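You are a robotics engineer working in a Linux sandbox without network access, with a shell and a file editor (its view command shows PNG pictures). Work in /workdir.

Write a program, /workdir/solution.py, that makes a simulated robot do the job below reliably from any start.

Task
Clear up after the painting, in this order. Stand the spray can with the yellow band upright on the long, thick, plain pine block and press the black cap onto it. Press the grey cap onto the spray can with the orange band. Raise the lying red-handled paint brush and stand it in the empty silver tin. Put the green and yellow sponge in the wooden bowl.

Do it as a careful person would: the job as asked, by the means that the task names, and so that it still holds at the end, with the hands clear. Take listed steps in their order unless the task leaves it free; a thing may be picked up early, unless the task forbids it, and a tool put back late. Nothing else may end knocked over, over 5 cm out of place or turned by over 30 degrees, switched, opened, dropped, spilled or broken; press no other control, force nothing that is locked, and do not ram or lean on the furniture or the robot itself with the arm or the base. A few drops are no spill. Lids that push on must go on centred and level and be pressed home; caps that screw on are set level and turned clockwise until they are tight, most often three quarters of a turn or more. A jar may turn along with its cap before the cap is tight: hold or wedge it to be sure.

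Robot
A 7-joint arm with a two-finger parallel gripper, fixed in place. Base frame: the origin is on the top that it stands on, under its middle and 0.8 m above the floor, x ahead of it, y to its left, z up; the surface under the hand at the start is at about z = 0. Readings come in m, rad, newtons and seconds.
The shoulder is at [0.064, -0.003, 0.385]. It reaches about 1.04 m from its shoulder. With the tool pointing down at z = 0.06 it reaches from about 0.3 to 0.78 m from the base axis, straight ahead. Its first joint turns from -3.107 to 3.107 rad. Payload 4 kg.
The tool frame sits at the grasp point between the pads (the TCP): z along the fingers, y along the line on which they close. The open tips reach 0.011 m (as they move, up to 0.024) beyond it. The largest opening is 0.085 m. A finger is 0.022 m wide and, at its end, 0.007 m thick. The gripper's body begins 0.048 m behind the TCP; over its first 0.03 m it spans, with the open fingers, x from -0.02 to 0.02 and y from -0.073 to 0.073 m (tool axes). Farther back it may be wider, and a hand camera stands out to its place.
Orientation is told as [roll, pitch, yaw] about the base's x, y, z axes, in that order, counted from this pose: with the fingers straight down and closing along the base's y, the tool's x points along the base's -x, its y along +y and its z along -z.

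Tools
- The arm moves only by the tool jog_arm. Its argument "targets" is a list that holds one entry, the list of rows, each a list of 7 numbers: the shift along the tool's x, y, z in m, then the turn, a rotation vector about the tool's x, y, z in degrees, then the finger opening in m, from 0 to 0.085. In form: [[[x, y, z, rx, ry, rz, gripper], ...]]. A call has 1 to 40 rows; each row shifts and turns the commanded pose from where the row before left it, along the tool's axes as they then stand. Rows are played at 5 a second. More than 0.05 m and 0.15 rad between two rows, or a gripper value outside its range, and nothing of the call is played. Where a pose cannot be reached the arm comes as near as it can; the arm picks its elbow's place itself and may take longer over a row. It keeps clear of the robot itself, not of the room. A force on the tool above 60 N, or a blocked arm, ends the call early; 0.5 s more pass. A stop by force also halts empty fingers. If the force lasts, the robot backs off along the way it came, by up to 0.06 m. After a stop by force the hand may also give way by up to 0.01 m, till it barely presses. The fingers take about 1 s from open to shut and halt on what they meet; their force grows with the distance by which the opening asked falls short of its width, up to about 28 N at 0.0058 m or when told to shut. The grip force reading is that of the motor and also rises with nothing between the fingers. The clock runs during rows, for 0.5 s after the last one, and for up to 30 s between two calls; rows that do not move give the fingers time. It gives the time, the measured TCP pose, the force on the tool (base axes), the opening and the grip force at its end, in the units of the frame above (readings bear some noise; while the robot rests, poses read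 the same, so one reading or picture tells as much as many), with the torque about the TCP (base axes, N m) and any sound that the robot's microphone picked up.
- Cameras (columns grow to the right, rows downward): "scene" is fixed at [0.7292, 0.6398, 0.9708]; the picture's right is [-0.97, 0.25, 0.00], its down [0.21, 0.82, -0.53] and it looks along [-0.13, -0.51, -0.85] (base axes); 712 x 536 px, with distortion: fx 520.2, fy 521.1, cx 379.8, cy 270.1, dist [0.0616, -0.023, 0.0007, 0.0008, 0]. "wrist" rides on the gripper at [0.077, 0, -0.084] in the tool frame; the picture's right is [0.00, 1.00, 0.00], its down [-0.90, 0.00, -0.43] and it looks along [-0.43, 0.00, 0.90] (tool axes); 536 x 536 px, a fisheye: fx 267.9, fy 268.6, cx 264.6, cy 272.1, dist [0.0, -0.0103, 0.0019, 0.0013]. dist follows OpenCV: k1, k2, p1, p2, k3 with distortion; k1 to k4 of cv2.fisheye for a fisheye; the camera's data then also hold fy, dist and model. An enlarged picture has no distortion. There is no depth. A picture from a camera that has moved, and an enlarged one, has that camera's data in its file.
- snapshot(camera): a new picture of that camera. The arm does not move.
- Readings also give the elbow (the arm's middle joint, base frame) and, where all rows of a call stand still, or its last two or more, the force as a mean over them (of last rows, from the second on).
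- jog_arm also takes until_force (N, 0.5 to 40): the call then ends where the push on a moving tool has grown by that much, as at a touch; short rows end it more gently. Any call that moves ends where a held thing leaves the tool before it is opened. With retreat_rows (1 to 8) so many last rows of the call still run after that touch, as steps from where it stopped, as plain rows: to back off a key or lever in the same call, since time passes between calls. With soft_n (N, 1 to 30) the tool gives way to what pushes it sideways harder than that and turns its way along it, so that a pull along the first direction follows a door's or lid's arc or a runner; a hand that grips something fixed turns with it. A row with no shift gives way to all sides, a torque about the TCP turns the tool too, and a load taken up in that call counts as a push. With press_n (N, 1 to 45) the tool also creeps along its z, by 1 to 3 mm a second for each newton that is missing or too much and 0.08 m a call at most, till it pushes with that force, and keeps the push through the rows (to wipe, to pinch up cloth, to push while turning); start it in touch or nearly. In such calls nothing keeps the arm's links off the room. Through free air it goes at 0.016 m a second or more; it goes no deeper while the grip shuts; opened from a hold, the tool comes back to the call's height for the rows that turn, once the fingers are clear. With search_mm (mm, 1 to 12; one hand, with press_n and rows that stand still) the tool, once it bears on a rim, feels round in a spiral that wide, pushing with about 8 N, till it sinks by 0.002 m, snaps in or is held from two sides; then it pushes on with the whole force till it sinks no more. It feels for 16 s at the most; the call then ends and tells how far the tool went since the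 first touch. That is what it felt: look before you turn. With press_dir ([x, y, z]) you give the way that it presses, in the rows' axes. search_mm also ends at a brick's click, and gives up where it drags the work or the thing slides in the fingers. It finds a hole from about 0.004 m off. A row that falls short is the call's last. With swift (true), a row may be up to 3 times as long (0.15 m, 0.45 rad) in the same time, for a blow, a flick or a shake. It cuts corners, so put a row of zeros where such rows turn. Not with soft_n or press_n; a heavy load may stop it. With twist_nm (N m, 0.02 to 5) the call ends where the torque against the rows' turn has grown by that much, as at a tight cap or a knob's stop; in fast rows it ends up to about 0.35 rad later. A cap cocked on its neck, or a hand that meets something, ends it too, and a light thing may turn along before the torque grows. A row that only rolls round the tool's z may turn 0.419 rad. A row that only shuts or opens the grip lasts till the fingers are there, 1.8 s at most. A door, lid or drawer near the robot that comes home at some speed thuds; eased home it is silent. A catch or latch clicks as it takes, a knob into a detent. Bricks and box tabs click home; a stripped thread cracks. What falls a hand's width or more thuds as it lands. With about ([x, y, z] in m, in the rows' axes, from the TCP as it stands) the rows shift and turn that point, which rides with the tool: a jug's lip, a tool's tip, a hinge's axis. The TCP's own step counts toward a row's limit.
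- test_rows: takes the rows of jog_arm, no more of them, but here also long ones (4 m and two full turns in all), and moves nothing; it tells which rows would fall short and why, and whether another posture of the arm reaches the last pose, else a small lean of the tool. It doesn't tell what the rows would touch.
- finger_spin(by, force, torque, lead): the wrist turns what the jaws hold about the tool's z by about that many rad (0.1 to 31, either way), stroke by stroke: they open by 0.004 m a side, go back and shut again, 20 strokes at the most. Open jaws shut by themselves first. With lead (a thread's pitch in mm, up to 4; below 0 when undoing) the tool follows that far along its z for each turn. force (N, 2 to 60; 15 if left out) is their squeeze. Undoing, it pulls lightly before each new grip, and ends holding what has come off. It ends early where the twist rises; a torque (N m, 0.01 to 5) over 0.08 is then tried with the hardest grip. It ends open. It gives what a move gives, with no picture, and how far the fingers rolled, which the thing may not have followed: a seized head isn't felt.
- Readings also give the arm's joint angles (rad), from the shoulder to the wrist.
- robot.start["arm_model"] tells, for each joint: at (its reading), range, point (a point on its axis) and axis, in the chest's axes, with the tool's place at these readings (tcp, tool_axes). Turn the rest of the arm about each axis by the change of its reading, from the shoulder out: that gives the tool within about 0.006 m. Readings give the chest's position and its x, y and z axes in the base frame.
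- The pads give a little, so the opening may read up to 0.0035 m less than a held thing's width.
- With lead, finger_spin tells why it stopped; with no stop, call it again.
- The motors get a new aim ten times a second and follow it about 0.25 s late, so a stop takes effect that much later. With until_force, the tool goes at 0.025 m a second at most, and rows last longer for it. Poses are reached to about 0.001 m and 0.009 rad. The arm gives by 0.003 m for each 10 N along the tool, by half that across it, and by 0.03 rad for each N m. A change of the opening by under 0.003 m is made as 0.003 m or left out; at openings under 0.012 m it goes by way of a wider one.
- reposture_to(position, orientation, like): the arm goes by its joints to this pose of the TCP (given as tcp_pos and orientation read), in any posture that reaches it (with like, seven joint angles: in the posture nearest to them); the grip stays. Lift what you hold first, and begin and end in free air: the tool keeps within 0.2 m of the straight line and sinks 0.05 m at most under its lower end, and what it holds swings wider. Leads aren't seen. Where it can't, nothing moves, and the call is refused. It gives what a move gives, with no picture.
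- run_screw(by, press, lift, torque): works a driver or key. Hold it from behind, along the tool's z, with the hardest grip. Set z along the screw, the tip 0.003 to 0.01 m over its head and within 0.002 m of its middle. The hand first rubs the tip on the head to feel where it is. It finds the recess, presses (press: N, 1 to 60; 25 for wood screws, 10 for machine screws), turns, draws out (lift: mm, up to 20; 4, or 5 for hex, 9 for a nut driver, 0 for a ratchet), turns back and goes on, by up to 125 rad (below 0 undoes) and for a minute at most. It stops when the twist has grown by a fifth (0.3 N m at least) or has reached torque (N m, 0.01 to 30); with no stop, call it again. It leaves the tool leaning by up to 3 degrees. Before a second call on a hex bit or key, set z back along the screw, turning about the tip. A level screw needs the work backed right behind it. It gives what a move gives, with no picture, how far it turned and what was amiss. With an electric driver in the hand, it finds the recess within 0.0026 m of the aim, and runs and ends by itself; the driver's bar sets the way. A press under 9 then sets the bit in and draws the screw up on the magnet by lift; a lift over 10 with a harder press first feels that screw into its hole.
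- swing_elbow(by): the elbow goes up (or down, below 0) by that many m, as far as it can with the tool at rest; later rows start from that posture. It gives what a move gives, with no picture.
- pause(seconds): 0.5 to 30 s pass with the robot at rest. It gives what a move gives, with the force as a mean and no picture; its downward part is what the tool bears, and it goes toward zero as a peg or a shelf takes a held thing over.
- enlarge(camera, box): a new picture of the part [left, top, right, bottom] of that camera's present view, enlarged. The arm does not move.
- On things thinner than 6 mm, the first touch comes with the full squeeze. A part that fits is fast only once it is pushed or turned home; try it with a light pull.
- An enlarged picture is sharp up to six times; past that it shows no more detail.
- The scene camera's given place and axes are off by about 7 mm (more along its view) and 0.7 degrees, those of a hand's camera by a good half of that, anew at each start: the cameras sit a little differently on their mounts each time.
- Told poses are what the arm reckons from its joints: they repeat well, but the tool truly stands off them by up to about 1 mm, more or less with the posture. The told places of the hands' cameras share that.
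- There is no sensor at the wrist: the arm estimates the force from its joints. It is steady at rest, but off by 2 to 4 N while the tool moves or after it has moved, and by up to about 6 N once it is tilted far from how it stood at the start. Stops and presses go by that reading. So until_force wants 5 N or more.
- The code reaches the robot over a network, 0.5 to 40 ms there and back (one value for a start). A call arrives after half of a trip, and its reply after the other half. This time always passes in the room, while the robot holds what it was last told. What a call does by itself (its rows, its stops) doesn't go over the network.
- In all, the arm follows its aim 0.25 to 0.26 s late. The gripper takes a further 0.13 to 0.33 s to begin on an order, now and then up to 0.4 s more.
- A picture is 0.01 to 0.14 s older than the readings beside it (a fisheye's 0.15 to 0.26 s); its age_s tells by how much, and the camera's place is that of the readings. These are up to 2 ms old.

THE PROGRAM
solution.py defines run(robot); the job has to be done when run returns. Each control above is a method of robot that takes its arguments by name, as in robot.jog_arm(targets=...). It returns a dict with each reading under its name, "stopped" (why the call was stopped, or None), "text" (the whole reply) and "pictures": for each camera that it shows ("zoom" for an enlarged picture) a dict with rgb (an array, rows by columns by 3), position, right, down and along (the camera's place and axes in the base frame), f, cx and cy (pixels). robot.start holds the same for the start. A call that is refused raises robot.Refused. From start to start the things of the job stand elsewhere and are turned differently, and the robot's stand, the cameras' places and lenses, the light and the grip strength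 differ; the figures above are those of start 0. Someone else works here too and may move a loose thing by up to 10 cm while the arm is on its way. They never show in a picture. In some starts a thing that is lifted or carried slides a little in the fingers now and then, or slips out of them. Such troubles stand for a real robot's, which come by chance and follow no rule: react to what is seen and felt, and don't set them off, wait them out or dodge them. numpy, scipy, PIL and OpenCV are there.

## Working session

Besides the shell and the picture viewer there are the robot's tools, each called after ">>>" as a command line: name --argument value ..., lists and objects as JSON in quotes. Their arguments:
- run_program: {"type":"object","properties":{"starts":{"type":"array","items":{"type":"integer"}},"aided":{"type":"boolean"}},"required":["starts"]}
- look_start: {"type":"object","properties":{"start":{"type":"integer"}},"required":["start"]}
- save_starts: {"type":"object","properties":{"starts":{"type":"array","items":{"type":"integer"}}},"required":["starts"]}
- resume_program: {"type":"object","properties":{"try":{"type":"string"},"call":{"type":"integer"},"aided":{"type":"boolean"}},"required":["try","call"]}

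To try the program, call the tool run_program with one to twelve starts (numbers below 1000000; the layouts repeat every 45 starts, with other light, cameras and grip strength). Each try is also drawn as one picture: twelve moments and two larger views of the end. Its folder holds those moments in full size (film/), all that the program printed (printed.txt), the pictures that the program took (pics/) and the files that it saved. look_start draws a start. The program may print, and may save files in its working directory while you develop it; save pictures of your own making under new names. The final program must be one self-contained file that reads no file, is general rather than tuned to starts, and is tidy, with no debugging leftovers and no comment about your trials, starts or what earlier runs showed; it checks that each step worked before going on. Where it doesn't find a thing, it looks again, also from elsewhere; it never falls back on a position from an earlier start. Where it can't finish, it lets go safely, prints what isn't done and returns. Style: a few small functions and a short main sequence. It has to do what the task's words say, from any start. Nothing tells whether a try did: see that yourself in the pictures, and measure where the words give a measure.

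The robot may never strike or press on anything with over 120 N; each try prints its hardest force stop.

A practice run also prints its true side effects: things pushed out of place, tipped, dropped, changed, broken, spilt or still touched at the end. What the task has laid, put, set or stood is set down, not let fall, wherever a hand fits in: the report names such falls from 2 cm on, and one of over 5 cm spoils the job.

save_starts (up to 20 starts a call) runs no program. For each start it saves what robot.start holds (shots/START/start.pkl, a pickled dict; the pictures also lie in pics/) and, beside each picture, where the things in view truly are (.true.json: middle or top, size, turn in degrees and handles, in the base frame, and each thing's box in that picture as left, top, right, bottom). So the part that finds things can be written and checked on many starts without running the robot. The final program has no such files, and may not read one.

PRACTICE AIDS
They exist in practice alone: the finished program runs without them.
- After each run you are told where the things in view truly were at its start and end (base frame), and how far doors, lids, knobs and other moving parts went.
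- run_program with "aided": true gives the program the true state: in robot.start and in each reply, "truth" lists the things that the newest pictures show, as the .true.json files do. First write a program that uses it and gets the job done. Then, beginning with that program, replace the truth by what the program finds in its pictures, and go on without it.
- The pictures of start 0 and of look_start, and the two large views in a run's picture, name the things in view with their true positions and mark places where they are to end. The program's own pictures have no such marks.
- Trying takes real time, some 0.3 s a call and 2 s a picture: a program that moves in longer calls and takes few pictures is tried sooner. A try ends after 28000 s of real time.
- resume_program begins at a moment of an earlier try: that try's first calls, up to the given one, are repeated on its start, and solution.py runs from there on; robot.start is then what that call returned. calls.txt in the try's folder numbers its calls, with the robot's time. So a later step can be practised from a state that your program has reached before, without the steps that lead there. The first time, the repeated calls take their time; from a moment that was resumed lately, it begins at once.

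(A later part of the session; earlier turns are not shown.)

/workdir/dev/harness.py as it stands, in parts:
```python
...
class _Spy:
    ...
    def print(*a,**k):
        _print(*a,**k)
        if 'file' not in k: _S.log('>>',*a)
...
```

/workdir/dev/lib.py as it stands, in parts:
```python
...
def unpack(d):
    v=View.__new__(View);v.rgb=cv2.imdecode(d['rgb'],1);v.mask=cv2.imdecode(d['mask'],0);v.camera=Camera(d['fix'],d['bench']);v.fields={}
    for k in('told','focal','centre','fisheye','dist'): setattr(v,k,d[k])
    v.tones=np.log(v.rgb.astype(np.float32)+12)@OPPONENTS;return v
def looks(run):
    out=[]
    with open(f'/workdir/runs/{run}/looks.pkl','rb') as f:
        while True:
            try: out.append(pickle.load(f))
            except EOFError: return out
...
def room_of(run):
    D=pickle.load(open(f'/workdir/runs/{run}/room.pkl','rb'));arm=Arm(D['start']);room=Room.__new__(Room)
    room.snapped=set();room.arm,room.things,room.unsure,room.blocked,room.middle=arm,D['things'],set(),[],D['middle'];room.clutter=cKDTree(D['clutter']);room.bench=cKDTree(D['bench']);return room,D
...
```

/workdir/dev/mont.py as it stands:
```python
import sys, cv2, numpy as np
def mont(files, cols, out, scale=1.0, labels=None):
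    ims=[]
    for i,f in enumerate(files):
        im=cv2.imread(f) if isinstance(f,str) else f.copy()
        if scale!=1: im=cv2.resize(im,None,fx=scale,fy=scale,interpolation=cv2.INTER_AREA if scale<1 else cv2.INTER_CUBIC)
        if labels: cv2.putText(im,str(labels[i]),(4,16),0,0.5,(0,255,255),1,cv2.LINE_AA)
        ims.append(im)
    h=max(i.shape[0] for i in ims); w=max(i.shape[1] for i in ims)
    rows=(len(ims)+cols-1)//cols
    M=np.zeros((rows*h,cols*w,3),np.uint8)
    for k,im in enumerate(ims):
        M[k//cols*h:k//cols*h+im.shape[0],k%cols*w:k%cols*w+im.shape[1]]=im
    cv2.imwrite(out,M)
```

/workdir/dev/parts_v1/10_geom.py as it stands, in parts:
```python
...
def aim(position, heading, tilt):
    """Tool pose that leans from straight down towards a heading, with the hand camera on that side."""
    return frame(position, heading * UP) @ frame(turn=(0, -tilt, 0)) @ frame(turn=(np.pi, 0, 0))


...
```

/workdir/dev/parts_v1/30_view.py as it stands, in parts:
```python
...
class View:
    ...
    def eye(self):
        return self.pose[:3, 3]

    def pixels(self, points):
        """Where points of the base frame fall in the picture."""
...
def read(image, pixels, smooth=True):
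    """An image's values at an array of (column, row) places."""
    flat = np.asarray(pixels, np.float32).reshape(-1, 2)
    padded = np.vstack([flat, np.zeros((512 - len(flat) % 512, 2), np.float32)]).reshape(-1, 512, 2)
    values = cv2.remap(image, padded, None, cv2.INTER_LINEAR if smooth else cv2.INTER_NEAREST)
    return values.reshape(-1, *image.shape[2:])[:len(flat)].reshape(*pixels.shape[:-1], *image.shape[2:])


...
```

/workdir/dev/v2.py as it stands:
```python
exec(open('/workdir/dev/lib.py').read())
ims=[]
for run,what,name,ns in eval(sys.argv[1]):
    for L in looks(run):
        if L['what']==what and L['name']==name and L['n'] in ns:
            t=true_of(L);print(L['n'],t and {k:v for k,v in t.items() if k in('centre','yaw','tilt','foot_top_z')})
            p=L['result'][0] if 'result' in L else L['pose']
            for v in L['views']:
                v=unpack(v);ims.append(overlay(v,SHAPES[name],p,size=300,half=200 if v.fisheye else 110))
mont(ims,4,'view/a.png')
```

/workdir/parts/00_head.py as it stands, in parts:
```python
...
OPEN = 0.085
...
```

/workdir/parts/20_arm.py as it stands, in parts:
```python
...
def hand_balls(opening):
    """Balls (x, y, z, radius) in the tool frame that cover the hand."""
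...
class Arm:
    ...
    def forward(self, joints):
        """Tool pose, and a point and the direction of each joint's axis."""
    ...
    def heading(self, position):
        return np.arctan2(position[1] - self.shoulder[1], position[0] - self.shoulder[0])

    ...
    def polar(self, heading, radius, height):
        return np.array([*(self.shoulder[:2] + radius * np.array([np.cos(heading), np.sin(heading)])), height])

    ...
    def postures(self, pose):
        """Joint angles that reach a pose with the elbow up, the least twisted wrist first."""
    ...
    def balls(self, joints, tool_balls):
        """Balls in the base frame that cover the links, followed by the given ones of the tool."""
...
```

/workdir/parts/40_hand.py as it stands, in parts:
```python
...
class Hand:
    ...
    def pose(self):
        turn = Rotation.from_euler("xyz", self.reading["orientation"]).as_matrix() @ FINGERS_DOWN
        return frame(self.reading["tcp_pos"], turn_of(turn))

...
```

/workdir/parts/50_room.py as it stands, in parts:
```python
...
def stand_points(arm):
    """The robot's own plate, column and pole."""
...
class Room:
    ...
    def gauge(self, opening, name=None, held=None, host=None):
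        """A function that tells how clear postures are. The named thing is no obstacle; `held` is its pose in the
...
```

```bash
cd /workdir; cat > dev/c108.py <<'E'
exec(open('/workdir/dev/lib.py').read())
run='025_start108';R,D=room_of(run);a=R.arm
L=[L for L in looks(run) if L['what']=='survey'][0];V=[unpack(v) for v in L['views']]
q=np.array([-0.32,1.06,0,1.23,0.3,1.36,0.44]);B=a.balls(q,hand_balls(.045));print(a.forward(q)[0][:3,3],B[4:13].round(3))
P=R.clutter.data[len(stand_points(a)):];P=P[(P[:,2]>.28)&(P[:,2]<.75)&(np.linalg.norm(P[:,:2]-[.48,-.22],axis=1)<.25)]
ims=[]
for v in [V[0],V[2],V[3]]:
    im=v.rgb[:,:,::-1].copy();im=cv2.resize(im,None,fx=1.4,fy=1.4);ims.append(im.copy())
    for p in v.pixels(P[::2])*1.4: cv2.circle(im,tuple(p.astype(int)),1,(0,255,0),-1)
    for p in v.pixels(B[4:13,:3])*1.4: cv2.circle(im,tuple(p.astype(int)),4,(0,0,255),-1)
    ims.append(im)
mont(ims[:4],2,'view/a.png')
E
python3 dev/c108.py
```

```text
[ 0.471 -0.229  0.123] [[ 0.363 -0.106  0.565  0.06 ]
 [ 0.407 -0.12   0.59   0.066]
 [ 0.439 -0.13   0.561  0.06 ]
 [ 0.471 -0.14   0.531  0.05 ]
 [ 0.504 -0.15   0.502  0.05 ]
 [ 0.536 -0.159  0.472  0.05 ]
 [ 0.569 -0.169  0.442  0.05 ]
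 [ 0.601 -0.179  0.413  0.054]
 [ 0.633 -0.189  0.383  0.06 ]]
```

View /workdir/view/a.png

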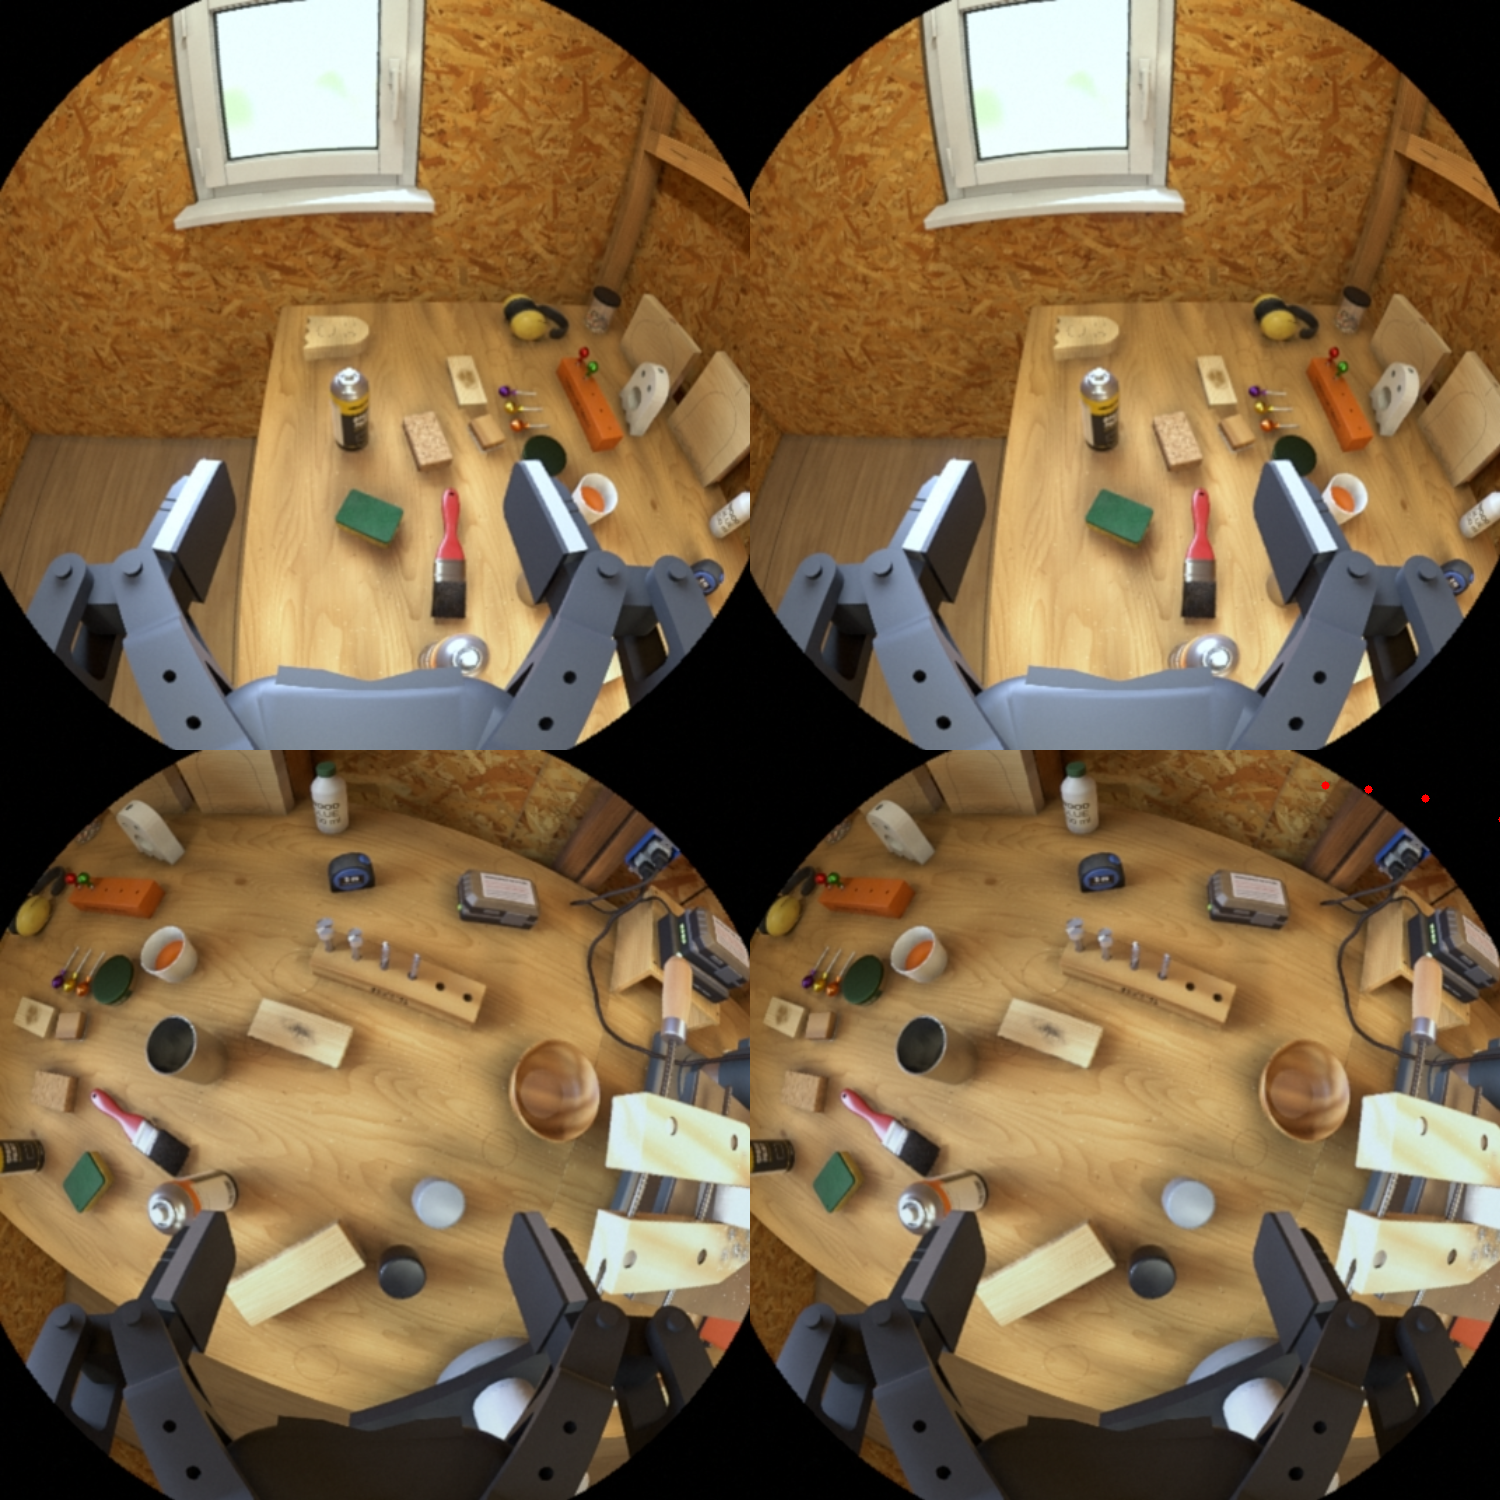

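```bash
cd /workdir; grep -c "skipped" runs/02[4-5]*/log.txt | tr '\n' ' '; echo; grep "skipped" runs/025_start108/log.txt; cat > dev/c108.py <<'E'
exec(open('/workdir/dev/lib.py').read())
for run in ['025_start108','020_start55']:
    R,D=room_of(run);a=R.arm;m=a.heading(R.middle);R.things={};R.clutter=cKDTree(stand_points(a));g=R.gauge(OPEN)
    turn,radius,height,yaw,tilt=STATIONS[0];pose=aim(a.polar(m+turn,radius,height),m+turn+yaw,tilt)
    for st in [np.eye(4)]+STEREO:
        q=a.postures(pose@st);print(run,round(m,2),[x.round(2) for x in q[:1]],q and g(q[:1]))
    B=a.balls(q[0],hand_balls(OPEN));d,i=R.clutter.query(B[:,:3]);k=(d-B[:,3]).argmin();print(k,B[k],R.clutter.data[i[k]])
for f in sorted(glob.glob('/workdir/runs/02[0-5]*/room.pkl')):
    run=f.split('/')[-2];R,D=room_of(run);P=R.clutter.data[len(stand_points(R.arm)):];H=P[(P[:,2]>.46)&(P[:,2]<.7)&(np.linalg.norm(P[:,:2],axis=1)<.6)]
    print(run,round(R.arm.heading(R.middle),2),len(H),end='; ')
E
python3 dev/c108.py
```

```text
runs/024_start102/log.txt:2 runs/024_start103/log.txt:1 runs/024_start104/log.txt:2 runs/024_start105/log.txt:6 runs/024_start106/log.txt:2 runs/024_start107/log.txt:2 runs/024_start95/log.txt:3 runs/024_start96/log.txt:1 runs/025_start103/log.txt:3 runs/025_start105/log.txt:1 runs/025_start108/log.txt:3 runs/025_start109/log.txt:1 runs/025_start110/log.txt:2 runs/025_start111/log.txt:3 runs/025_start112/log.txt:2 runs/025_start113/log.txt:3 
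[3 6s p0] skipped station [0.37 0.25 0.5 ]
[61 71s p18] skipped station [0.16 0.65 0.3 ]
[71 83s p21] skipped station [0.11 0.38 0.4 ]
025_start108 0.63 [array([ 1.43,  0.54,  0.  ,  1.83, -1.98, -1.85,  0.7 ])] [0.047]
025_start108 0.63 [array([ 1.53,  0.57,  0.  ,  1.96,  1.04,  1.83, -2.62])] [0.031]
025_start108 0.63 [array([ 1.43,  0.69,  0.  ,  1.69, -1.98, -1.84,  0.69])] [0.053]
0 [0.08  0.098 0.507 0.052] [0.064 0.05  0.415]
020_start55 0.41 [array([ 1.21,  0.54,  0.  ,  1.83, -1.98, -1.85,  0.7 ])] [0.058]
020_start55 0.41 [array([ 1.31,  0.57,  0.  ,  1.96,  1.04,  1.83, -2.62])] [0.057]
020_start55 0.41 [array([ 1.21,  0.69,  0.  ,  1.69, -1.98, -1.84,  0.69])] [0.053]
0 [0.101 0.092 0.507 0.052] [0.078 0.047 0.415]
020_start47 0.26 2808; 020_start55 0.41 2695; 021_start93 0.26 4711; 021_start94 0.15 5403; 021_start95 0.07 4635; 021_start96 0.48 4016; 021_start97 0.18 5113; 021_start98 0.21 4406; 022_start94 0.15 5261; 022_start98 0.21 4571; 023_start97 0.18 5277; 023_start99 0.21 4414; 024_start102 0.23 4421; 024_start103 0.05 0; 024_start104 0.15 5245; 024_start105 0.38 4426; 024_start106 0.32 4706; 024_start107 0.31 4044; 024_start95 0.07 4720; 024_start96 0.48 3899; 025_start103 0.05 5009; 025_start105 0.38 4386; 025_start108 0.63 0; 025_start109 0.38 4421; 025_start110 0.26 4748; 025_start111 0.1 4977; 025_start112 -0.57 5402; 025_start113 0.08 4957; 
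```

```bash
cd /workdir; awk '/BRING sponge/{f=1} f{print}' runs/025_start105/log.txt | grep "thing bowl" | cut -c1-120; awk '/TAKE brush/{f=1} f{print} /TAKE sponge/{exit}' runs/025_start113/log.txt | grep -B3 "moved" | cut -c1-140;  awk '/TAKE brush/{f=1} f{print} /TAKE sponge/{exit}' runs/025_start109/log.txt | grep -B3 "moved" | cut -c1-140; python3 dev/v2.py "[('025_start103','thing','tin',[293]),('025_start105','thing','bowl',[437,450])]"
```

```text
[437 550s p148]   thing bowl 0.37/0.34/0.34 shown 0.6/0.4 err [-138.4   -5.1   -1. ]
[445 559s p152]   thing bowl 0.35/0.33/0.31 shown 0.9/0.4 err [-138.5   -0.4   -1. ]
[450 564s p154]   thing bowl 0.44/0.40/0.40 shown 0.1/1.0 err [-0.4 -3.2 -1. ]
[461 575s p158]   thing bowl 0.46/0.50/0.37 shown 0.8/1.0 err [-0.3 -3.3 -1. ]
[467 580s p160]   thing bowl 0.41/0.45/0.31 shown 0.4/0.8 err [-0.8 -2.6 -1. ]
[471 584s p162]   thing bowl 0.36/0.34/0.30 shown 0.6/0.8 err [-0.9 -2.1 -1. ]
[281 353s p86]   thing brush 0.72/0.76/0.59 shown 1.0/1.0 err [-0.6 -0.8 -0.5]
[285 356s p88]   thing brush 0.71/0.74/0.58 shown 1.0/1.0 err [-0.8 -0.7 -0.5]
[289 360s p90]   thing brush 0.66/0.70/0.51 shown 0.9/0.8 err [-1.3 -1.4 -0.5]
[289 360s p90] >> brush: things have moved
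[338 406s p112] BRING brush tin 1.31 [0.886 0.126 0.148]
[345 415s p114]   load brush 0.57/0.59/0.42 shown 0.9/0.4 err [-0.2 -3.1  2.5] slid [0. 0.] 0.0 0.0243 35.8
[345 415s p114]   thing tin 0.45/0.45/0.07 shown 0.8/0.0 err [13.  -6.8  0. ]
[345 415s p114] >> brush: things have moved
293 {'centre': [1.01, 0.121, 0.055], 'yaw': 65.0, 'tilt': 0, 'foot_top_z': [0.0, 0.11]}
437 {'centre': [0.433, -0.15, 0.031], 'yaw': -117.0, 'tilt': 0, 'foot_top_z': [0.0, 0.061]}
450 {'centre': [0.433, -0.15, 0.031], 'yaw': -117.0, 'tilt': 0, 'foot_top_z': [0.0, 0.061]}
```

View /workdir/view/a.png

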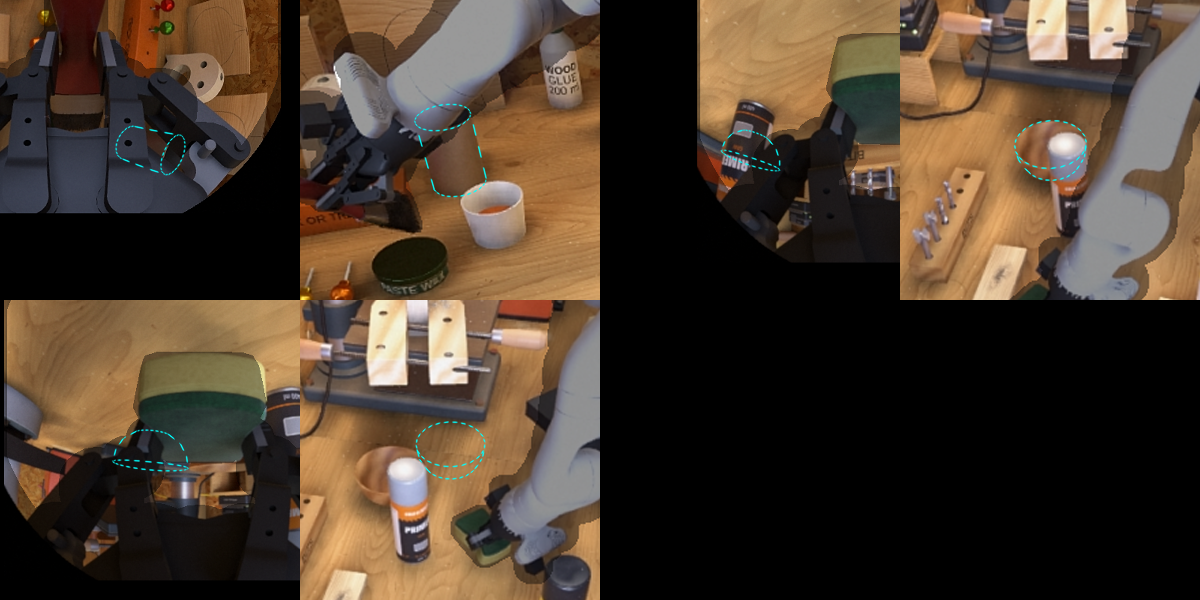

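```bash
cd /workdir; wc -l parts/*; cat parts/00_head.py parts/10_geom.py parts/20_arm.py
```

```text
   32 parts/00_head.py
   67 parts/10_geom.py
  105 parts/20_arm.py
   87 parts/25_shape.py
  186 parts/30_view.py
  122 parts/35_find.py
   87 parts/40_hand.py
  214 parts/50_room.py
  174 parts/60_plan.py
  242 parts/70_look.py
  183 parts/80_act.py
   67 parts/90_main.py
 1566 total
"""Clear up after the painting: cap both spray cans, stand the brush in the tin, put the sponge in the bowl.

The hand camera surveys the bench first. That calibrates both cameras, maps the obstacles in stereo and
finds the things by their shapes and colours. Each move is checked against the map before it is played,
each thing is looked at again as the hand closes in, and each step is checked before the next begins.
Poses are 4 x 4 matrices in the base frame; lengths are in m, angles in rad.
"""
import copy
import functools
import itertools
from dataclasses import dataclass

import cv2
import numpy as np
from scipy import ndimage
from scipy.optimize import least_squares, linear_sum_assignment
from scipy.sparse.csgraph import dijkstra
from scipy.spatial import cKDTree, distance_matrix
from scipy.spatial.transform import Rotation

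UP = np.array([0.0, 0.0, 1.0])
OPEN = 0.085


class Trouble(Exception):
    """A step went wrong. It may be tried again, but this counts for `weight` tries."""

    def __init__(self, text, weight=1):
        super().__init__(text)
        self.weight = weight


# ---------------------------------------------------------------- poses

def frame(position=(0, 0, 0), turn=(0, 0, 0)):
    """The pose with this position and rotation vector."""
    pose = np.eye(4)
    pose[:3, :3] = cv2.Rodrigues(np.array(turn, float))[0]
    pose[:3, 3] = position
    return pose


def carry(pose, points):
    return np.asarray(points) @ pose[:3, :3].T + pose[:3, 3]


def shifted(pose, shift):
    return frame(shift) @ pose


def turn_of(matrix):
    return Rotation.from_matrix(matrix[:3, :3]).as_rotvec()


def gap(a, b):
    """Distance and angle between two poses."""
    return np.linalg.norm(a[:3, 3] - b[:3, 3]), np.linalg.norm(turn_of(a[:3, :3].T @ b[:3, :3]))


def between(a, b, share):
    pose = a @ frame(turn=share * turn_of(a[:3, :3].T @ b[:3, :3]))
    pose[:3, 3] = a[:3, 3] + share * (b[:3, 3] - a[:3, 3])
    return pose


def aim(position, heading, tilt):
    """Tool pose that leans from straight down towards a heading, with the hand camera on that side."""
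    return frame(position, heading * UP) @ frame(turn=(0, -tilt, 0)) @ frame(turn=(np.pi, 0, 0))


def frames(shifts, turns):
    """Many poses at once."""
    poses = np.tile(np.eye(4), (len(shifts), 1, 1))
    poses[:, :3, :3], poses[:, :3, 3] = Rotation.from_rotvec(turns).as_matrix(), shifts
    return poses


def grid_of(radius, step):
    """Level points, evenly spaced, that fill a disc round the origin."""
    x, y = np.meshgrid(*[step * np.arange(-int(radius / step), int(radius / step) + 1)] * 2)
    return np.dstack([x, y, 0 * x])[np.hypot(x, y) <= radius]


def thinned(points, step, least=1):
    """One point for each cube of this size that holds at least so many."""
    points = points.reshape(-1, 3)
    cubes = np.round(points / step).astype(np.int64) @ [1 << 40, 1 << 20, 1]
    _, first, counts = np.unique(cubes, return_index=True, return_counts=True)
    return points[first[counts >= least]]


def unit(vectors):
    return vectors / (np.linalg.norm(vectors, axis=-1, keepdims=True) + 1e-12)


def wrap(angle):
    return (angle + np.pi) % (2 * np.pi) - np.pi


# ---------------------------------------------------------------- the arm's geometry

HAND = np.array([*[[0.007, y, -0.06, 0.014] for y in (-0.014, 0, 0.014)],
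                 [0, 0.018, -0.082, 0.034], [0, -0.018, -0.082, 0.034], [0, 0, -0.105, 0.041], [0, 0, -0.135, 0.043],
                 [0, 0, -0.165, 0.043], [0, 0, -0.2, 0.045], [0, 0, -0.235, 0.047], [0, 0, -0.27, 0.052],
                 [0.082, 0, -0.097, 0.026], [0.052, 0, -0.11, 0.02], [-0.04, 0, -0.13, 0.022],
                 [0.055, 0.028, -0.165, 0.026], [0.055, 0, -0.165, 0.028], [0.055, -0.028, -0.165, 0.026]])
SWEEP = np.array([0.7, 0.7, 0.3, 0.5, 0.25, 0.3, 0.12])  # m that the hand goes for a rad of each joint


def tip_reach(opening):
    """How far the finger tips reach beyond the TCP."""
    return 0.024 - 0.013 * (opening / OPEN) ** 2.5


def hand_balls(opening):
    """Balls (x, y, z, radius) in the tool frame that cover the hand."""
    y, tip = opening / 2, tip_reach(opening)
    finger = np.array([[0.006, y + 0.004, tip - 0.006, 0.006], [-0.006, y + 0.004, tip - 0.006, 0.006],
                       [0, y + 0.004, tip - 0.022, 0.012], [0, y + 0.009, tip - 0.042, 0.015],
                       [0, 0.6 * y + 0.029, tip - 0.058, 0.019], [0, 0.3 * y + 0.04, -0.07, 0.02]])
    return np.vstack([finger, finger * [1, -1, 1, 1], HAND])


class Arm:
    """Forward and inverse kinematics from the robot's own arm model."""

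    def __init__(self, start):
        model, chest = start["arm_model"], np.array(start["chest position"])
        self.at, self.limits = np.array(model["at"]), np.array(model["range"])
        self.points, self.axes = np.array(model["point"]) + chest, unit(np.array(model["axis"]))
        self.tool = frame(np.array(model["tcp"]) + chest, turn_of(np.array(model["tool_axes"]).T))
        tool, points, _ = self.forward(np.zeros(7))
        self.shoulder = np.array([*points[0, :2], points[1, 2]])
        self.lengths = np.diff([points[1, 2], points[3, 2], points[5, 2], tool[2, 3]])
        self.upright = tool[:3, :3]

    def forward(self, joints):
        """Tool pose, and a point and the direction of each joint's axis."""
        moved, points, axes = np.eye(4), [], []
        for point, axis, angle in zip(self.points, self.axes, joints - self.at):
            points.append(carry(moved, point))
            axes.append(moved[:3, :3] @ axis)
            step = frame(turn=axis * angle)
            step[:3, 3] = point - step[:3, :3] @ point
            moved = moved @ step
        return moved @ self.tool, np.array(points), np.array(axes)

    def heading(self, position):
        return np.arctan2(position[1] - self.shoulder[1], position[0] - self.shoulder[0])

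    def radius(self, position):
        return np.linalg.norm(position[:2] - self.shoulder[:2])

    def polar(self, heading, radius, height):
        return np.array([*(self.shoulder[:2] + radius * np.array([np.cos(heading), np.sin(heading)])), height])

    def within(self, joints, margin=0.04):
        return bool(np.all((joints > self.limits[:, 0] + margin) & (joints < self.limits[:, 1] - margin)))

    def postures(self, pose):
        """Joint angles that reach a pose with the elbow up, the least twisted wrist first."""
        upper, fore, hand = self.lengths
        wrist = pose[:3, 3] - hand * pose[:3, 2] - self.shoulder
        cosine = (wrist @ wrist - upper ** 2 - fore ** 2) / (2 * upper * fore)
        if abs(cosine) > 0.98:
            return []
        elbow, base = np.arccos(cosine), np.arctan2(wrist[1], wrist[0])
        lean = np.arctan2(np.hypot(*wrist[:2]), wrist[2]) - np.arctan2(fore * np.sin(elbow), upper + fore * cosine)
        forearm = frame(turn=base * UP) @ frame(turn=(0, lean + elbow, 0))
        rest = forearm[:3, :3].T @ pose[:3, :3] @ self.upright.T
        twist = np.arctan2(rest[1, 2], rest[0, 2])
        roll = np.arctan2(rest[1, 0] - rest[0, 1], rest[0, 0] + rest[1, 1]) - twist
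        bend = np.arccos(np.clip(rest[2, 2], -1, 1))
        both = [np.array([base, lean, 0, elbow, wrap(flip - twist), bend * np.cos(flip), wrap(flip - roll)])
                for flip in (0, np.pi)]
        return sorted((q for q in both if self.within(q, 0.08)), key=lambda q: abs(q[4]) + 0.5 * abs(q[6]))

    def follow(self, joints, goal):
        """The postures that the arm passes on a straight jog to a pose; None if it would fall short."""
        begin = self.forward(joints)[0]
        distance, angle = gap(begin, goal)
        path = []
        for share in np.linspace(0, 1, int(max(distance / 0.012, angle / 0.06)) + 2)[1:]:
            wanted = between(begin, goal, share)
            for _ in range(8):
                tool, points, axes = self.forward(joints)
                error = np.r_[wanted[:3, 3] - tool[:3, 3], turn_of(wanted[:3, :3] @ tool[:3, :3].T)]
                if np.abs(error).max() < 5e-4:
                    break
                jacobian = np.r_[np.cross(axes, tool[:3, 3] - points).T, axes.T]
                joints = joints + jacobian.T @ np.linalg.solve(jacobian @ jacobian.T + 1e-4 * np.eye(6), error)
            if np.abs(error).max() > 2e-3 or not self.within(joints, 0.01):
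                return None
            path.append(joints)
        return path

    def balls(self, joints, tool_balls):
        """Balls in the base frame that cover the links, followed by the given ones of the tool."""
        tool, points, _ = self.forward(joints)
        links = np.vstack([np.linspace(points[1], points[3], 9)[3:], np.linspace(points[3], points[5], 8)[1:]])
        radii = [0.052] * 4 + [0.06, 0.066, 0.06] + [0.05] * 4 + [0.054, 0.06]
        return np.vstack([np.c_[links, radii], np.c_[carry(tool, tool_balls[:, :3]), tool_balls[:, 3]]])
```

```bash
cd /workdir; cat parts/25_shape.py parts/30_view.py
```

```text
# ---------------------------------------------------------------- what the things look like

class Shape:
    """A solid made of stacked outlines, kept as samples of its painted faces and of the edges between them."""

    def __init__(self, rings, paint, symmetry, hollow=False):
        self.symmetry = symmetry
        walls = np.hstack([rings, rings[:, :1]])[:-2 if hollow else None]
        self.skin = thinned(ndimage.zoom(walls, (8, 5, 1), order=1), 0.006)
        self.height, self.radius = rings[..., 2].max(), np.hypot(rings[..., 0], rings[..., 1]).max()
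        ahead = np.roll(rings, -1, axis=1)
        centres = (rings[:-1] + rings[1:] + ahead[:-1] + ahead[1:]) / 4
        normals = np.cross(ahead[1:] - rings[:-1], rings[1:] - ahead[:-1]) / 2
        self.faces, self.areas = centres.reshape(-1, 3), np.linalg.norm(normals, axis=-1).ravel()
        self.normals = unit(normals).reshape(-1, 3)
        self.paints = np.array([paint(*face) for face in self.faces])
        index = np.arange(len(self.faces)).reshape(centres.shape[:2])
        tails = np.vstack([rings[1:-1].reshape(-1, 3), ahead[:-1].reshape(-1, 3)])
        heads = np.vstack([ahead[1:-1].reshape(-1, 3), ahead[1:].reshape(-1, 3)])
        self.edges, self.tangents = (tails + heads) / 2, heads - tails
        self.lengths = np.linalg.norm(self.tangents, axis=1)
        a, b = self.sides = np.array([np.r_[index[:-1].ravel(), index.ravel()],
                                      np.r_[index[1:].ravel(), np.roll(index, -1, axis=1).ravel()]])
        self.marked = (self.paints[a] != self.paints[b]) | (np.sum(self.normals[a] * self.normals[b], 1) < 0.3)


def lathe(profile, hollow=False):
    """A round shape from rows of radius, height and the paint from there up."""
    around = np.arange(24) * np.pi / 12
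    rings = np.array([np.c_[r * np.cos(around), r * np.sin(around), np.full(24, z)] for r, z, _ in profile])
    middles = np.array([row[:2] for row in profile[:-1]]) / 2 + np.array([row[:2] for row in profile[1:]]) / 2
    return Shape(rings, lambda x, y, z: profile[np.argmin(np.hypot(*(middles - [np.hypot(x, y), z]).T))][2], 0, hollow)


def slab(outline, layers, paint, symmetry):
    """A flat shape from half its outline, as (x, half width), and layers, as (height, share of the width)."""
    x, y = np.vstack([np.array(outline) * [1, -1], outline[-2:0:-1]]).T
    return Shape(np.array([np.c_[x, y * share, np.full(len(x), z)] for z, share in layers]), paint, symmetry)


def can_shape(band):
    return lathe([(0, 0, ""), *[(0.0327, z, "") for z in (0, 0.033, 0.066, 0.1)], (0.0327, 0.133, band),
                  (0.0327, 0.1445, ""), (0.0285, 0.152, ""), (0.0215, 0.158, ""), (0.0158, 0.1635, ""),
                  (0.0158, 0.1665, "steel"), (0.013, 0.1665, ""), (0.008, 0.1635, ""), (0.008, 0.1775, "white"),
                  (0, 0.1775, "")])


def cap_shape(paint):
    return lathe([(0, 0, "dark"), (0.018, 0, "dark"), (0.031, 0, paint), *[(0.033, z, paint) for z in (0, 0.016, 0.032)],
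                  (0.0325, 0.049, paint), (0.029, 0.052, paint), (0.018, 0.052, paint), (0, 0.052, "")])


def sponge_shape(waist, ends):
    side = [(0.046, 0), (0.046, 0.013), (0.046, ends - 0.004), (0.042, ends), (0.028, (waist + 2 * ends) / 3), (0.012, waist)]
    return slab([(-x, y) for x, y in side] + side[::-1],
                [(0, 0), (0, 0.5), (0, 1), (0.026, 1), (0.032, 1), (0.032, 0.5), (0.032, 0)],
                lambda x, y, z: "green" if z > 0.026 else "foam", 2)


def brush_shape(end):
    """The brush, from the tip of its handle as far as x = `end`."""
    side = [(-0.112, 0), (-0.108, 0.009), (-0.099, 0.013), (-0.083, 0.015), (-0.067, 0.014), (-0.05, 0.0118),
            (-0.035, 0.01), (-0.022, 0.012), (-0.01, 0.017), (0.003, 0.0215), (0.016, 0.0245), (0.035, 0.025),
            (0.054, 0.025), (0.072, 0.0255), (0.09, 0.026), (0.108, 0.0265), (0.109, 0.013)]
    return slab([point for point in side if point[0] <= end] + [(end, 0)],
                [(0.002, 0), (0.002, 0.6), (0.006, 1), (0.011, 1), (0.015, 0.6), (0.015, 0)],
                lambda x, y, z: "red" if x < 0.016 else "" if x < 0.054 else "black", 1)


SHAPES = {
    "yellow can": can_shape("yellow"),
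    "orange can": can_shape("orange"),
    "black cap": cap_shape("black"),
    "grey cap": cap_shape("grey"),
    "tin": lathe([(0, 0, ""), (0.0375, 0, ""), (0.0375, 0.037, ""), (0.0375, 0.074, ""), (0.0375, 0.11, "dark"),
                  (0.022, 0.11, "dark"), (0, 0.11, "")], hollow=True),
    "bowl": lathe([(0, 0, "wood"), (0.035, 0, "wood"), (0.055, 0.016, "wood"), (0.066, 0.038, "wood"),
                   (0.069, 0.06, "wood"), (0.04, 0.06, "wood"), (0, 0.06, "")], hollow=True),
    "block": slab([(-0.1, 0), (-0.1, 0.017), *[(x, 0.035) for x in np.linspace(-0.1, 0.1, 9)], (0.1, 0.017), (0.1, 0)],
                  [(0, 0), (0, 1), (0.038, 1), (0.038, 0.5), (0.038, 0)],
                  lambda x, y, z: "pine" if z > 0.03 else "", 2),
    "sponge": sponge_shape(0.031, 0.031),
    "brush": brush_shape(0.109),
}
PINCHED_SPONGE, HANDLE = sponge_shape(0.0235, 0.029), brush_shape(-0.01)


# ---------------------------------------------------------------- pictures

OPPONENTS = np.float32([[1 / 3, 1, 0], [1 / 3, -1, 1], [1 / 3, 0, -1]])


@dataclass
class Camera:
    """What has been learnt of a camera: its true pose in the frame of its told one, and how it shows the bench."""
    fix: np.ndarray
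    bench: np.ndarray


class View:
    """A picture with its camera; the balls `hidden_by` cover the parts of it that don't count."""

    def __init__(self, picture, camera, hidden_by):
        self.rgb, self.camera, self.fields = picture["rgb"], camera, {}
        self.told = frame(picture["position"], turn_of(np.c_[picture["right"], picture["down"], picture["along"]]))
        self.focal = np.array([picture["f"], picture.get("fy", picture["f"])])
        self.centre = np.array([picture["cx"], picture["cy"]])
        self.fisheye = picture.get("model") == "fisheye"
        self.dist = np.array(picture.get("dist", np.zeros(5)), float)
        self.mask = self.unhidden(hidden_by)
        self.tones = np.log(self.rgb.astype(np.float32) + 12) @ OPPONENTS

    @property
    def pose(self):
        return self.told @ self.camera.fix

    @property
    def eye(self):
        return self.pose[:3, 3]

    def pixels(self, points):
        """Where points of the base frame fall in the picture."""
        pose = self.pose
        x, y, z = np.moveaxis((points - pose[:3, 3]) @ pose[:3, :3], -1, 0)
        k = self.dist
        if self.fisheye:
            off = np.hypot(x, y) + 1e-9
            angle = np.arctan2(off, z)
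            s = angle * angle
            scale = angle * (1 + s * (k[0] + s * (k[1] + s * (k[2] + s * k[3])))) / off
            x, y = x * scale, y * scale
        else:
            x, y = x / np.maximum(z, 1e-3), y / np.maximum(z, 1e-3)
            s = np.minimum(x * x + y * y, 1.5)
            scale = 1 + s * (k[0] + s * (k[1] + s * k[4]))
            x, y = (x * scale + 2 * k[2] * x * y + k[3] * (s + 2 * x * x),
                    y * scale + 2 * k[3] * x * y + k[2] * (s + 2 * y * y))
        return np.stack([x, y], -1) * self.focal + self.centre

    def unhidden(self, balls):
        """Mask of the pixels that show the room: inside the lens's circle and not behind these balls."""
        mask = np.zeros(self.rgb.shape[:2], np.uint8)
        mask[2:-2, 2:-2] = 1
        if self.fisheye:
            rows, columns = np.indices(mask.shape)
            mask[np.hypot(columns - self.centre[0], rows - self.centre[1]) > 1.05 * self.focal[0]] = 0
        around = np.linspace(0, 2 * np.pi, 24)[:, None]
        for ball in balls:
            way, distance = unit(ball[:3] - self.eye), np.linalg.norm(ball[:3] - self.eye)
            if distance > 1.2 * ball[3] and way @ self.pose[:3, 2] > 0.3:
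                side = unit(np.cross(way, self.pose[:3, 1]))
                ring = np.cos(around) * side + np.sin(around) * np.cross(way, side)
                rim = self.pixels(self.eye + way + np.tan(np.arcsin(ball[3] / distance)) * ring)
                cv2.fillPoly(mask, [np.clip(rim, -5000, 5000).astype(np.int32)], 0)
        return mask

    def past(self, points):
        """This view, less what a solid with these surface points hides."""
        view = copy.copy(self)
        view.mask, view.fields = self.mask.copy(), {}
        cv2.fillConvexPoly(view.mask, cv2.convexHull(np.clip(self.pixels(points), -5000, 5000).astype(np.int32)), 0)
        view.mask = cv2.erode(view.mask, np.ones((5, 5)))
        return view

    def sample(self, image, points, smooth=True):
        """An image of this view, read where the points fall; 0 outside it."""
        pixels = self.pixels(points).astype(np.float32)
        return read(image, pixels, smooth)

    def contours(self, blur):
        """Strength and doubled direction of the picture's edges at a blur (in pixels), and the mask."""
        blur = 0.8 * 2 ** int(np.clip(np.round(np.log2(blur / 0.8)), 0, 4))
        if blur not in self.fields:
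            soft = cv2.GaussianBlur(self.rgb @ OPPONENTS, (0, 0), blur)
            dy, dx = np.gradient(soft * np.float32(2.5 * np.hypot(blur, 1) / np.exp(self.camera.bench[0])), axis=(0, 1))
            xx, yy, xy = (dx * dx).sum(2), (dy * dy).sum(2), (dx * dy).sum(2)
            nearby = cv2.dilate(xx + yy, np.ones((2 * int(blur + 1.5) + 1,) * 2)) + np.float32(0.1 ** 2)
            self.fields[blur] = np.dstack([(yy - xx) / nearby, -2 * xy / nearby, np.ones_like(xx)]) * self.mask[..., None]
        return self.fields[blur]


def read(image, pixels, smooth=True):
    """An image's values at an array of (column, row) places."""
    flat = np.asarray(pixels, np.float32).reshape(-1, 2)
    padded = np.vstack([flat, np.zeros((512 - len(flat) % 512, 2), np.float32)]).reshape(-1, 512, 2)
    values = cv2.remap(image, padded, None, cv2.INTER_LINEAR if smooth else cv2.INTER_NEAREST)
    return values.reshape(-1, *image.shape[2:])[:len(flat)].reshape(*pixels.shape[:-1], *image.shape[2:])


def grain(rgb, width):
    """The fine texture of a picture, freed of its brightness."""
    light = np.log(cv2.cvtColor(rgb, cv2.COLOR_RGB2GRAY).astype(np.float32) + 10)
    return light - cv2.GaussianBlur(light, (0, 0), width)


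def nearness(view, other, rays):
    """Inverse distance along rays of a view, by stereo with another; NaN where the two don't match."""
    step, span = 1 / 270, 112
    base, length = unit(other.eye - view.eye), np.linalg.norm(other.eye - view.eye)
    side = unit(np.cross(view.pose[:3, 2], base))
    ahead = np.cross(base, side)
    along, around = np.arange(-1.1 - span * step, 1.1, step), np.arange(-1.1, 1.1, step)[:, None, None]
    grid = np.sin(along)[:, None] * base + np.cos(along)[:, None] * (np.cos(around) * ahead + np.sin(around) * side)
    pair = [np.clip(128 + 350 * v.sample(grain(v.rgb, 4) * v.mask, v.eye + grid), 0, 255).astype(np.uint8)
            for v in (view, other)]
    matcher = cv2.StereoSGBM_create(0, span, 5, P1=200, P2=1600, disp12MaxDiff=1, uniquenessRatio=10,
                                    speckleWindowSize=60, speckleRange=1, mode=cv2.STEREO_SGBM_MODE_HH)
    angle = np.arcsin(rays @ base)
    where = np.stack([angle - along[0], np.arctan2(rays @ side, rays @ ahead) + 1.1], -1) / step
    parallax = read(matcher.compute(*pair).astype(np.float32), where, False) * step / 16
    inverse = np.sin(parallax) / (length * np.cos(angle - parallax))
    good = (parallax > 6 * step) & (other.sample(other.mask, view.eye + rays / (inverse[..., None] + 1e-6), False) > 0)
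    return np.where(good, inverse, np.nan)


def surface(view, first, second):
    """The surface points of a view on which two stereo pairs agree, in its camera's axes."""
    x, y = np.meshgrid(*[np.arange(-1.04, 1.04, 1 / 200)] * 2)
    angle = np.hypot(x, y)
    rays = np.stack([x * np.sinc(angle / np.pi), y * np.sinc(angle / np.pi), np.cos(angle)], -1) @ view.pose[:3, :3].T
    a, b = nearness(view, first, rays), nearness(view, second, rays)
    good = (np.abs(a - b) < 0.05 + 0.015 * a) & (view.sample(view.mask, view.eye + rays, False) > 0)
    labels, _ = ndimage.label(good)
    good &= np.bincount(labels.ravel())[labels] >= 12
    return rays[good] @ view.pose[:3, :3] * 2 / (a + b)[good, None]


def bench_matches(views, middle):
    """For each two views, the rays (in camera axes) on which both see the same spots of the bench's grain."""
    step = 0.0015
    x, y = np.meshgrid(*[np.arange(-0.65, 0.65, step)] * 2)
    grid = np.dstack([x, y, 0 * x]) + middle
    flats, masks = [], []
    for view in views:
        pixels = view.pixels(grid).astype(np.float32)
        steep = view.eye[2] > 0.55 * np.linalg.norm(grid - view.eye, axis=-1)
        masks.append(cv2.erode(cv2.remap(view.mask, pixels, None, cv2.INTER_NEAREST) * steep, np.ones((15, 15))))
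        flat = cv2.GaussianBlur(grain(cv2.remap(view.rgb, pixels, None, cv2.INTER_CUBIC), 5), (0, 0), 1)
        flat /= np.sqrt(cv2.GaussianBlur(flat ** 2, (0, 0), 6) + 1e-5)
        flats.append(np.clip(128 + 50 * flat, 0, 255).astype(np.uint8))
    for i, j in itertools.combinations(range(len(views)), 2):
        here = np.argwhere((masks[i] & masks[j])[::20, ::20])[:, ::-1].astype(np.float32) * 20
        if len(here) >= 20:
            there, _, unlike = cv2.calcOpticalFlowPyrLK(flats[i], flats[j], here, None, winSize=(25, 25), maxLevel=2)
            back = cv2.calcOpticalFlowPyrLK(flats[j], flats[i], there, None, winSize=(25, 25), maxLevel=2)[0]
            good = (np.hypot(*(back - here).T) < 0.5) & (np.hypot(*(there - here).T) < 20) & (unlike.ravel() < 26)
            yield [(view, unit(np.c_[spots[good] * step, np.zeros(good.sum())] + grid[0, 0] - view.eye)
                    @ view.pose[:3, :3]) for view, spots in ((views[i], here), (views[j], there))]


def calibrate(views, middle):
    """Correct the views' cameras so that all views agree on the bench top, and note its colour in each."""
    matches = list(bench_matches(views, middle))
    cameras = list({id(view.camera): view.camera for view in views}.values())

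    def landing(view, rays):
        pose = view.pose
        rays = rays @ pose[:3, :3].T
        return pose[:2, 3] - rays[:, :2] * pose[2, 3] / rays[:, 2:]

    def misses(errors):
        for camera, error in zip(cameras, errors.reshape(-1, 6)):
            camera.fix = frame(error[:3], error[3:])
        return np.concatenate([(landing(*a) - landing(*b)).ravel() for a, b in matches] + [0.1 * errors])

    errors = np.zeros(6 * len(cameras))
    for tolerance in (0.003, 0.0007):
        errors = least_squares(misses, errors, loss="cauchy", f_scale=tolerance).x
    misses(errors)
    spots = middle + grid_of(0.3, 0.02)
    for camera in cameras:
        camera.bench = np.median(np.vstack([view.sample(view.tones, spots)[view.sample(view.mask, spots, False) > 0]
                                            for view in views if view.camera is camera]), axis=0)
```

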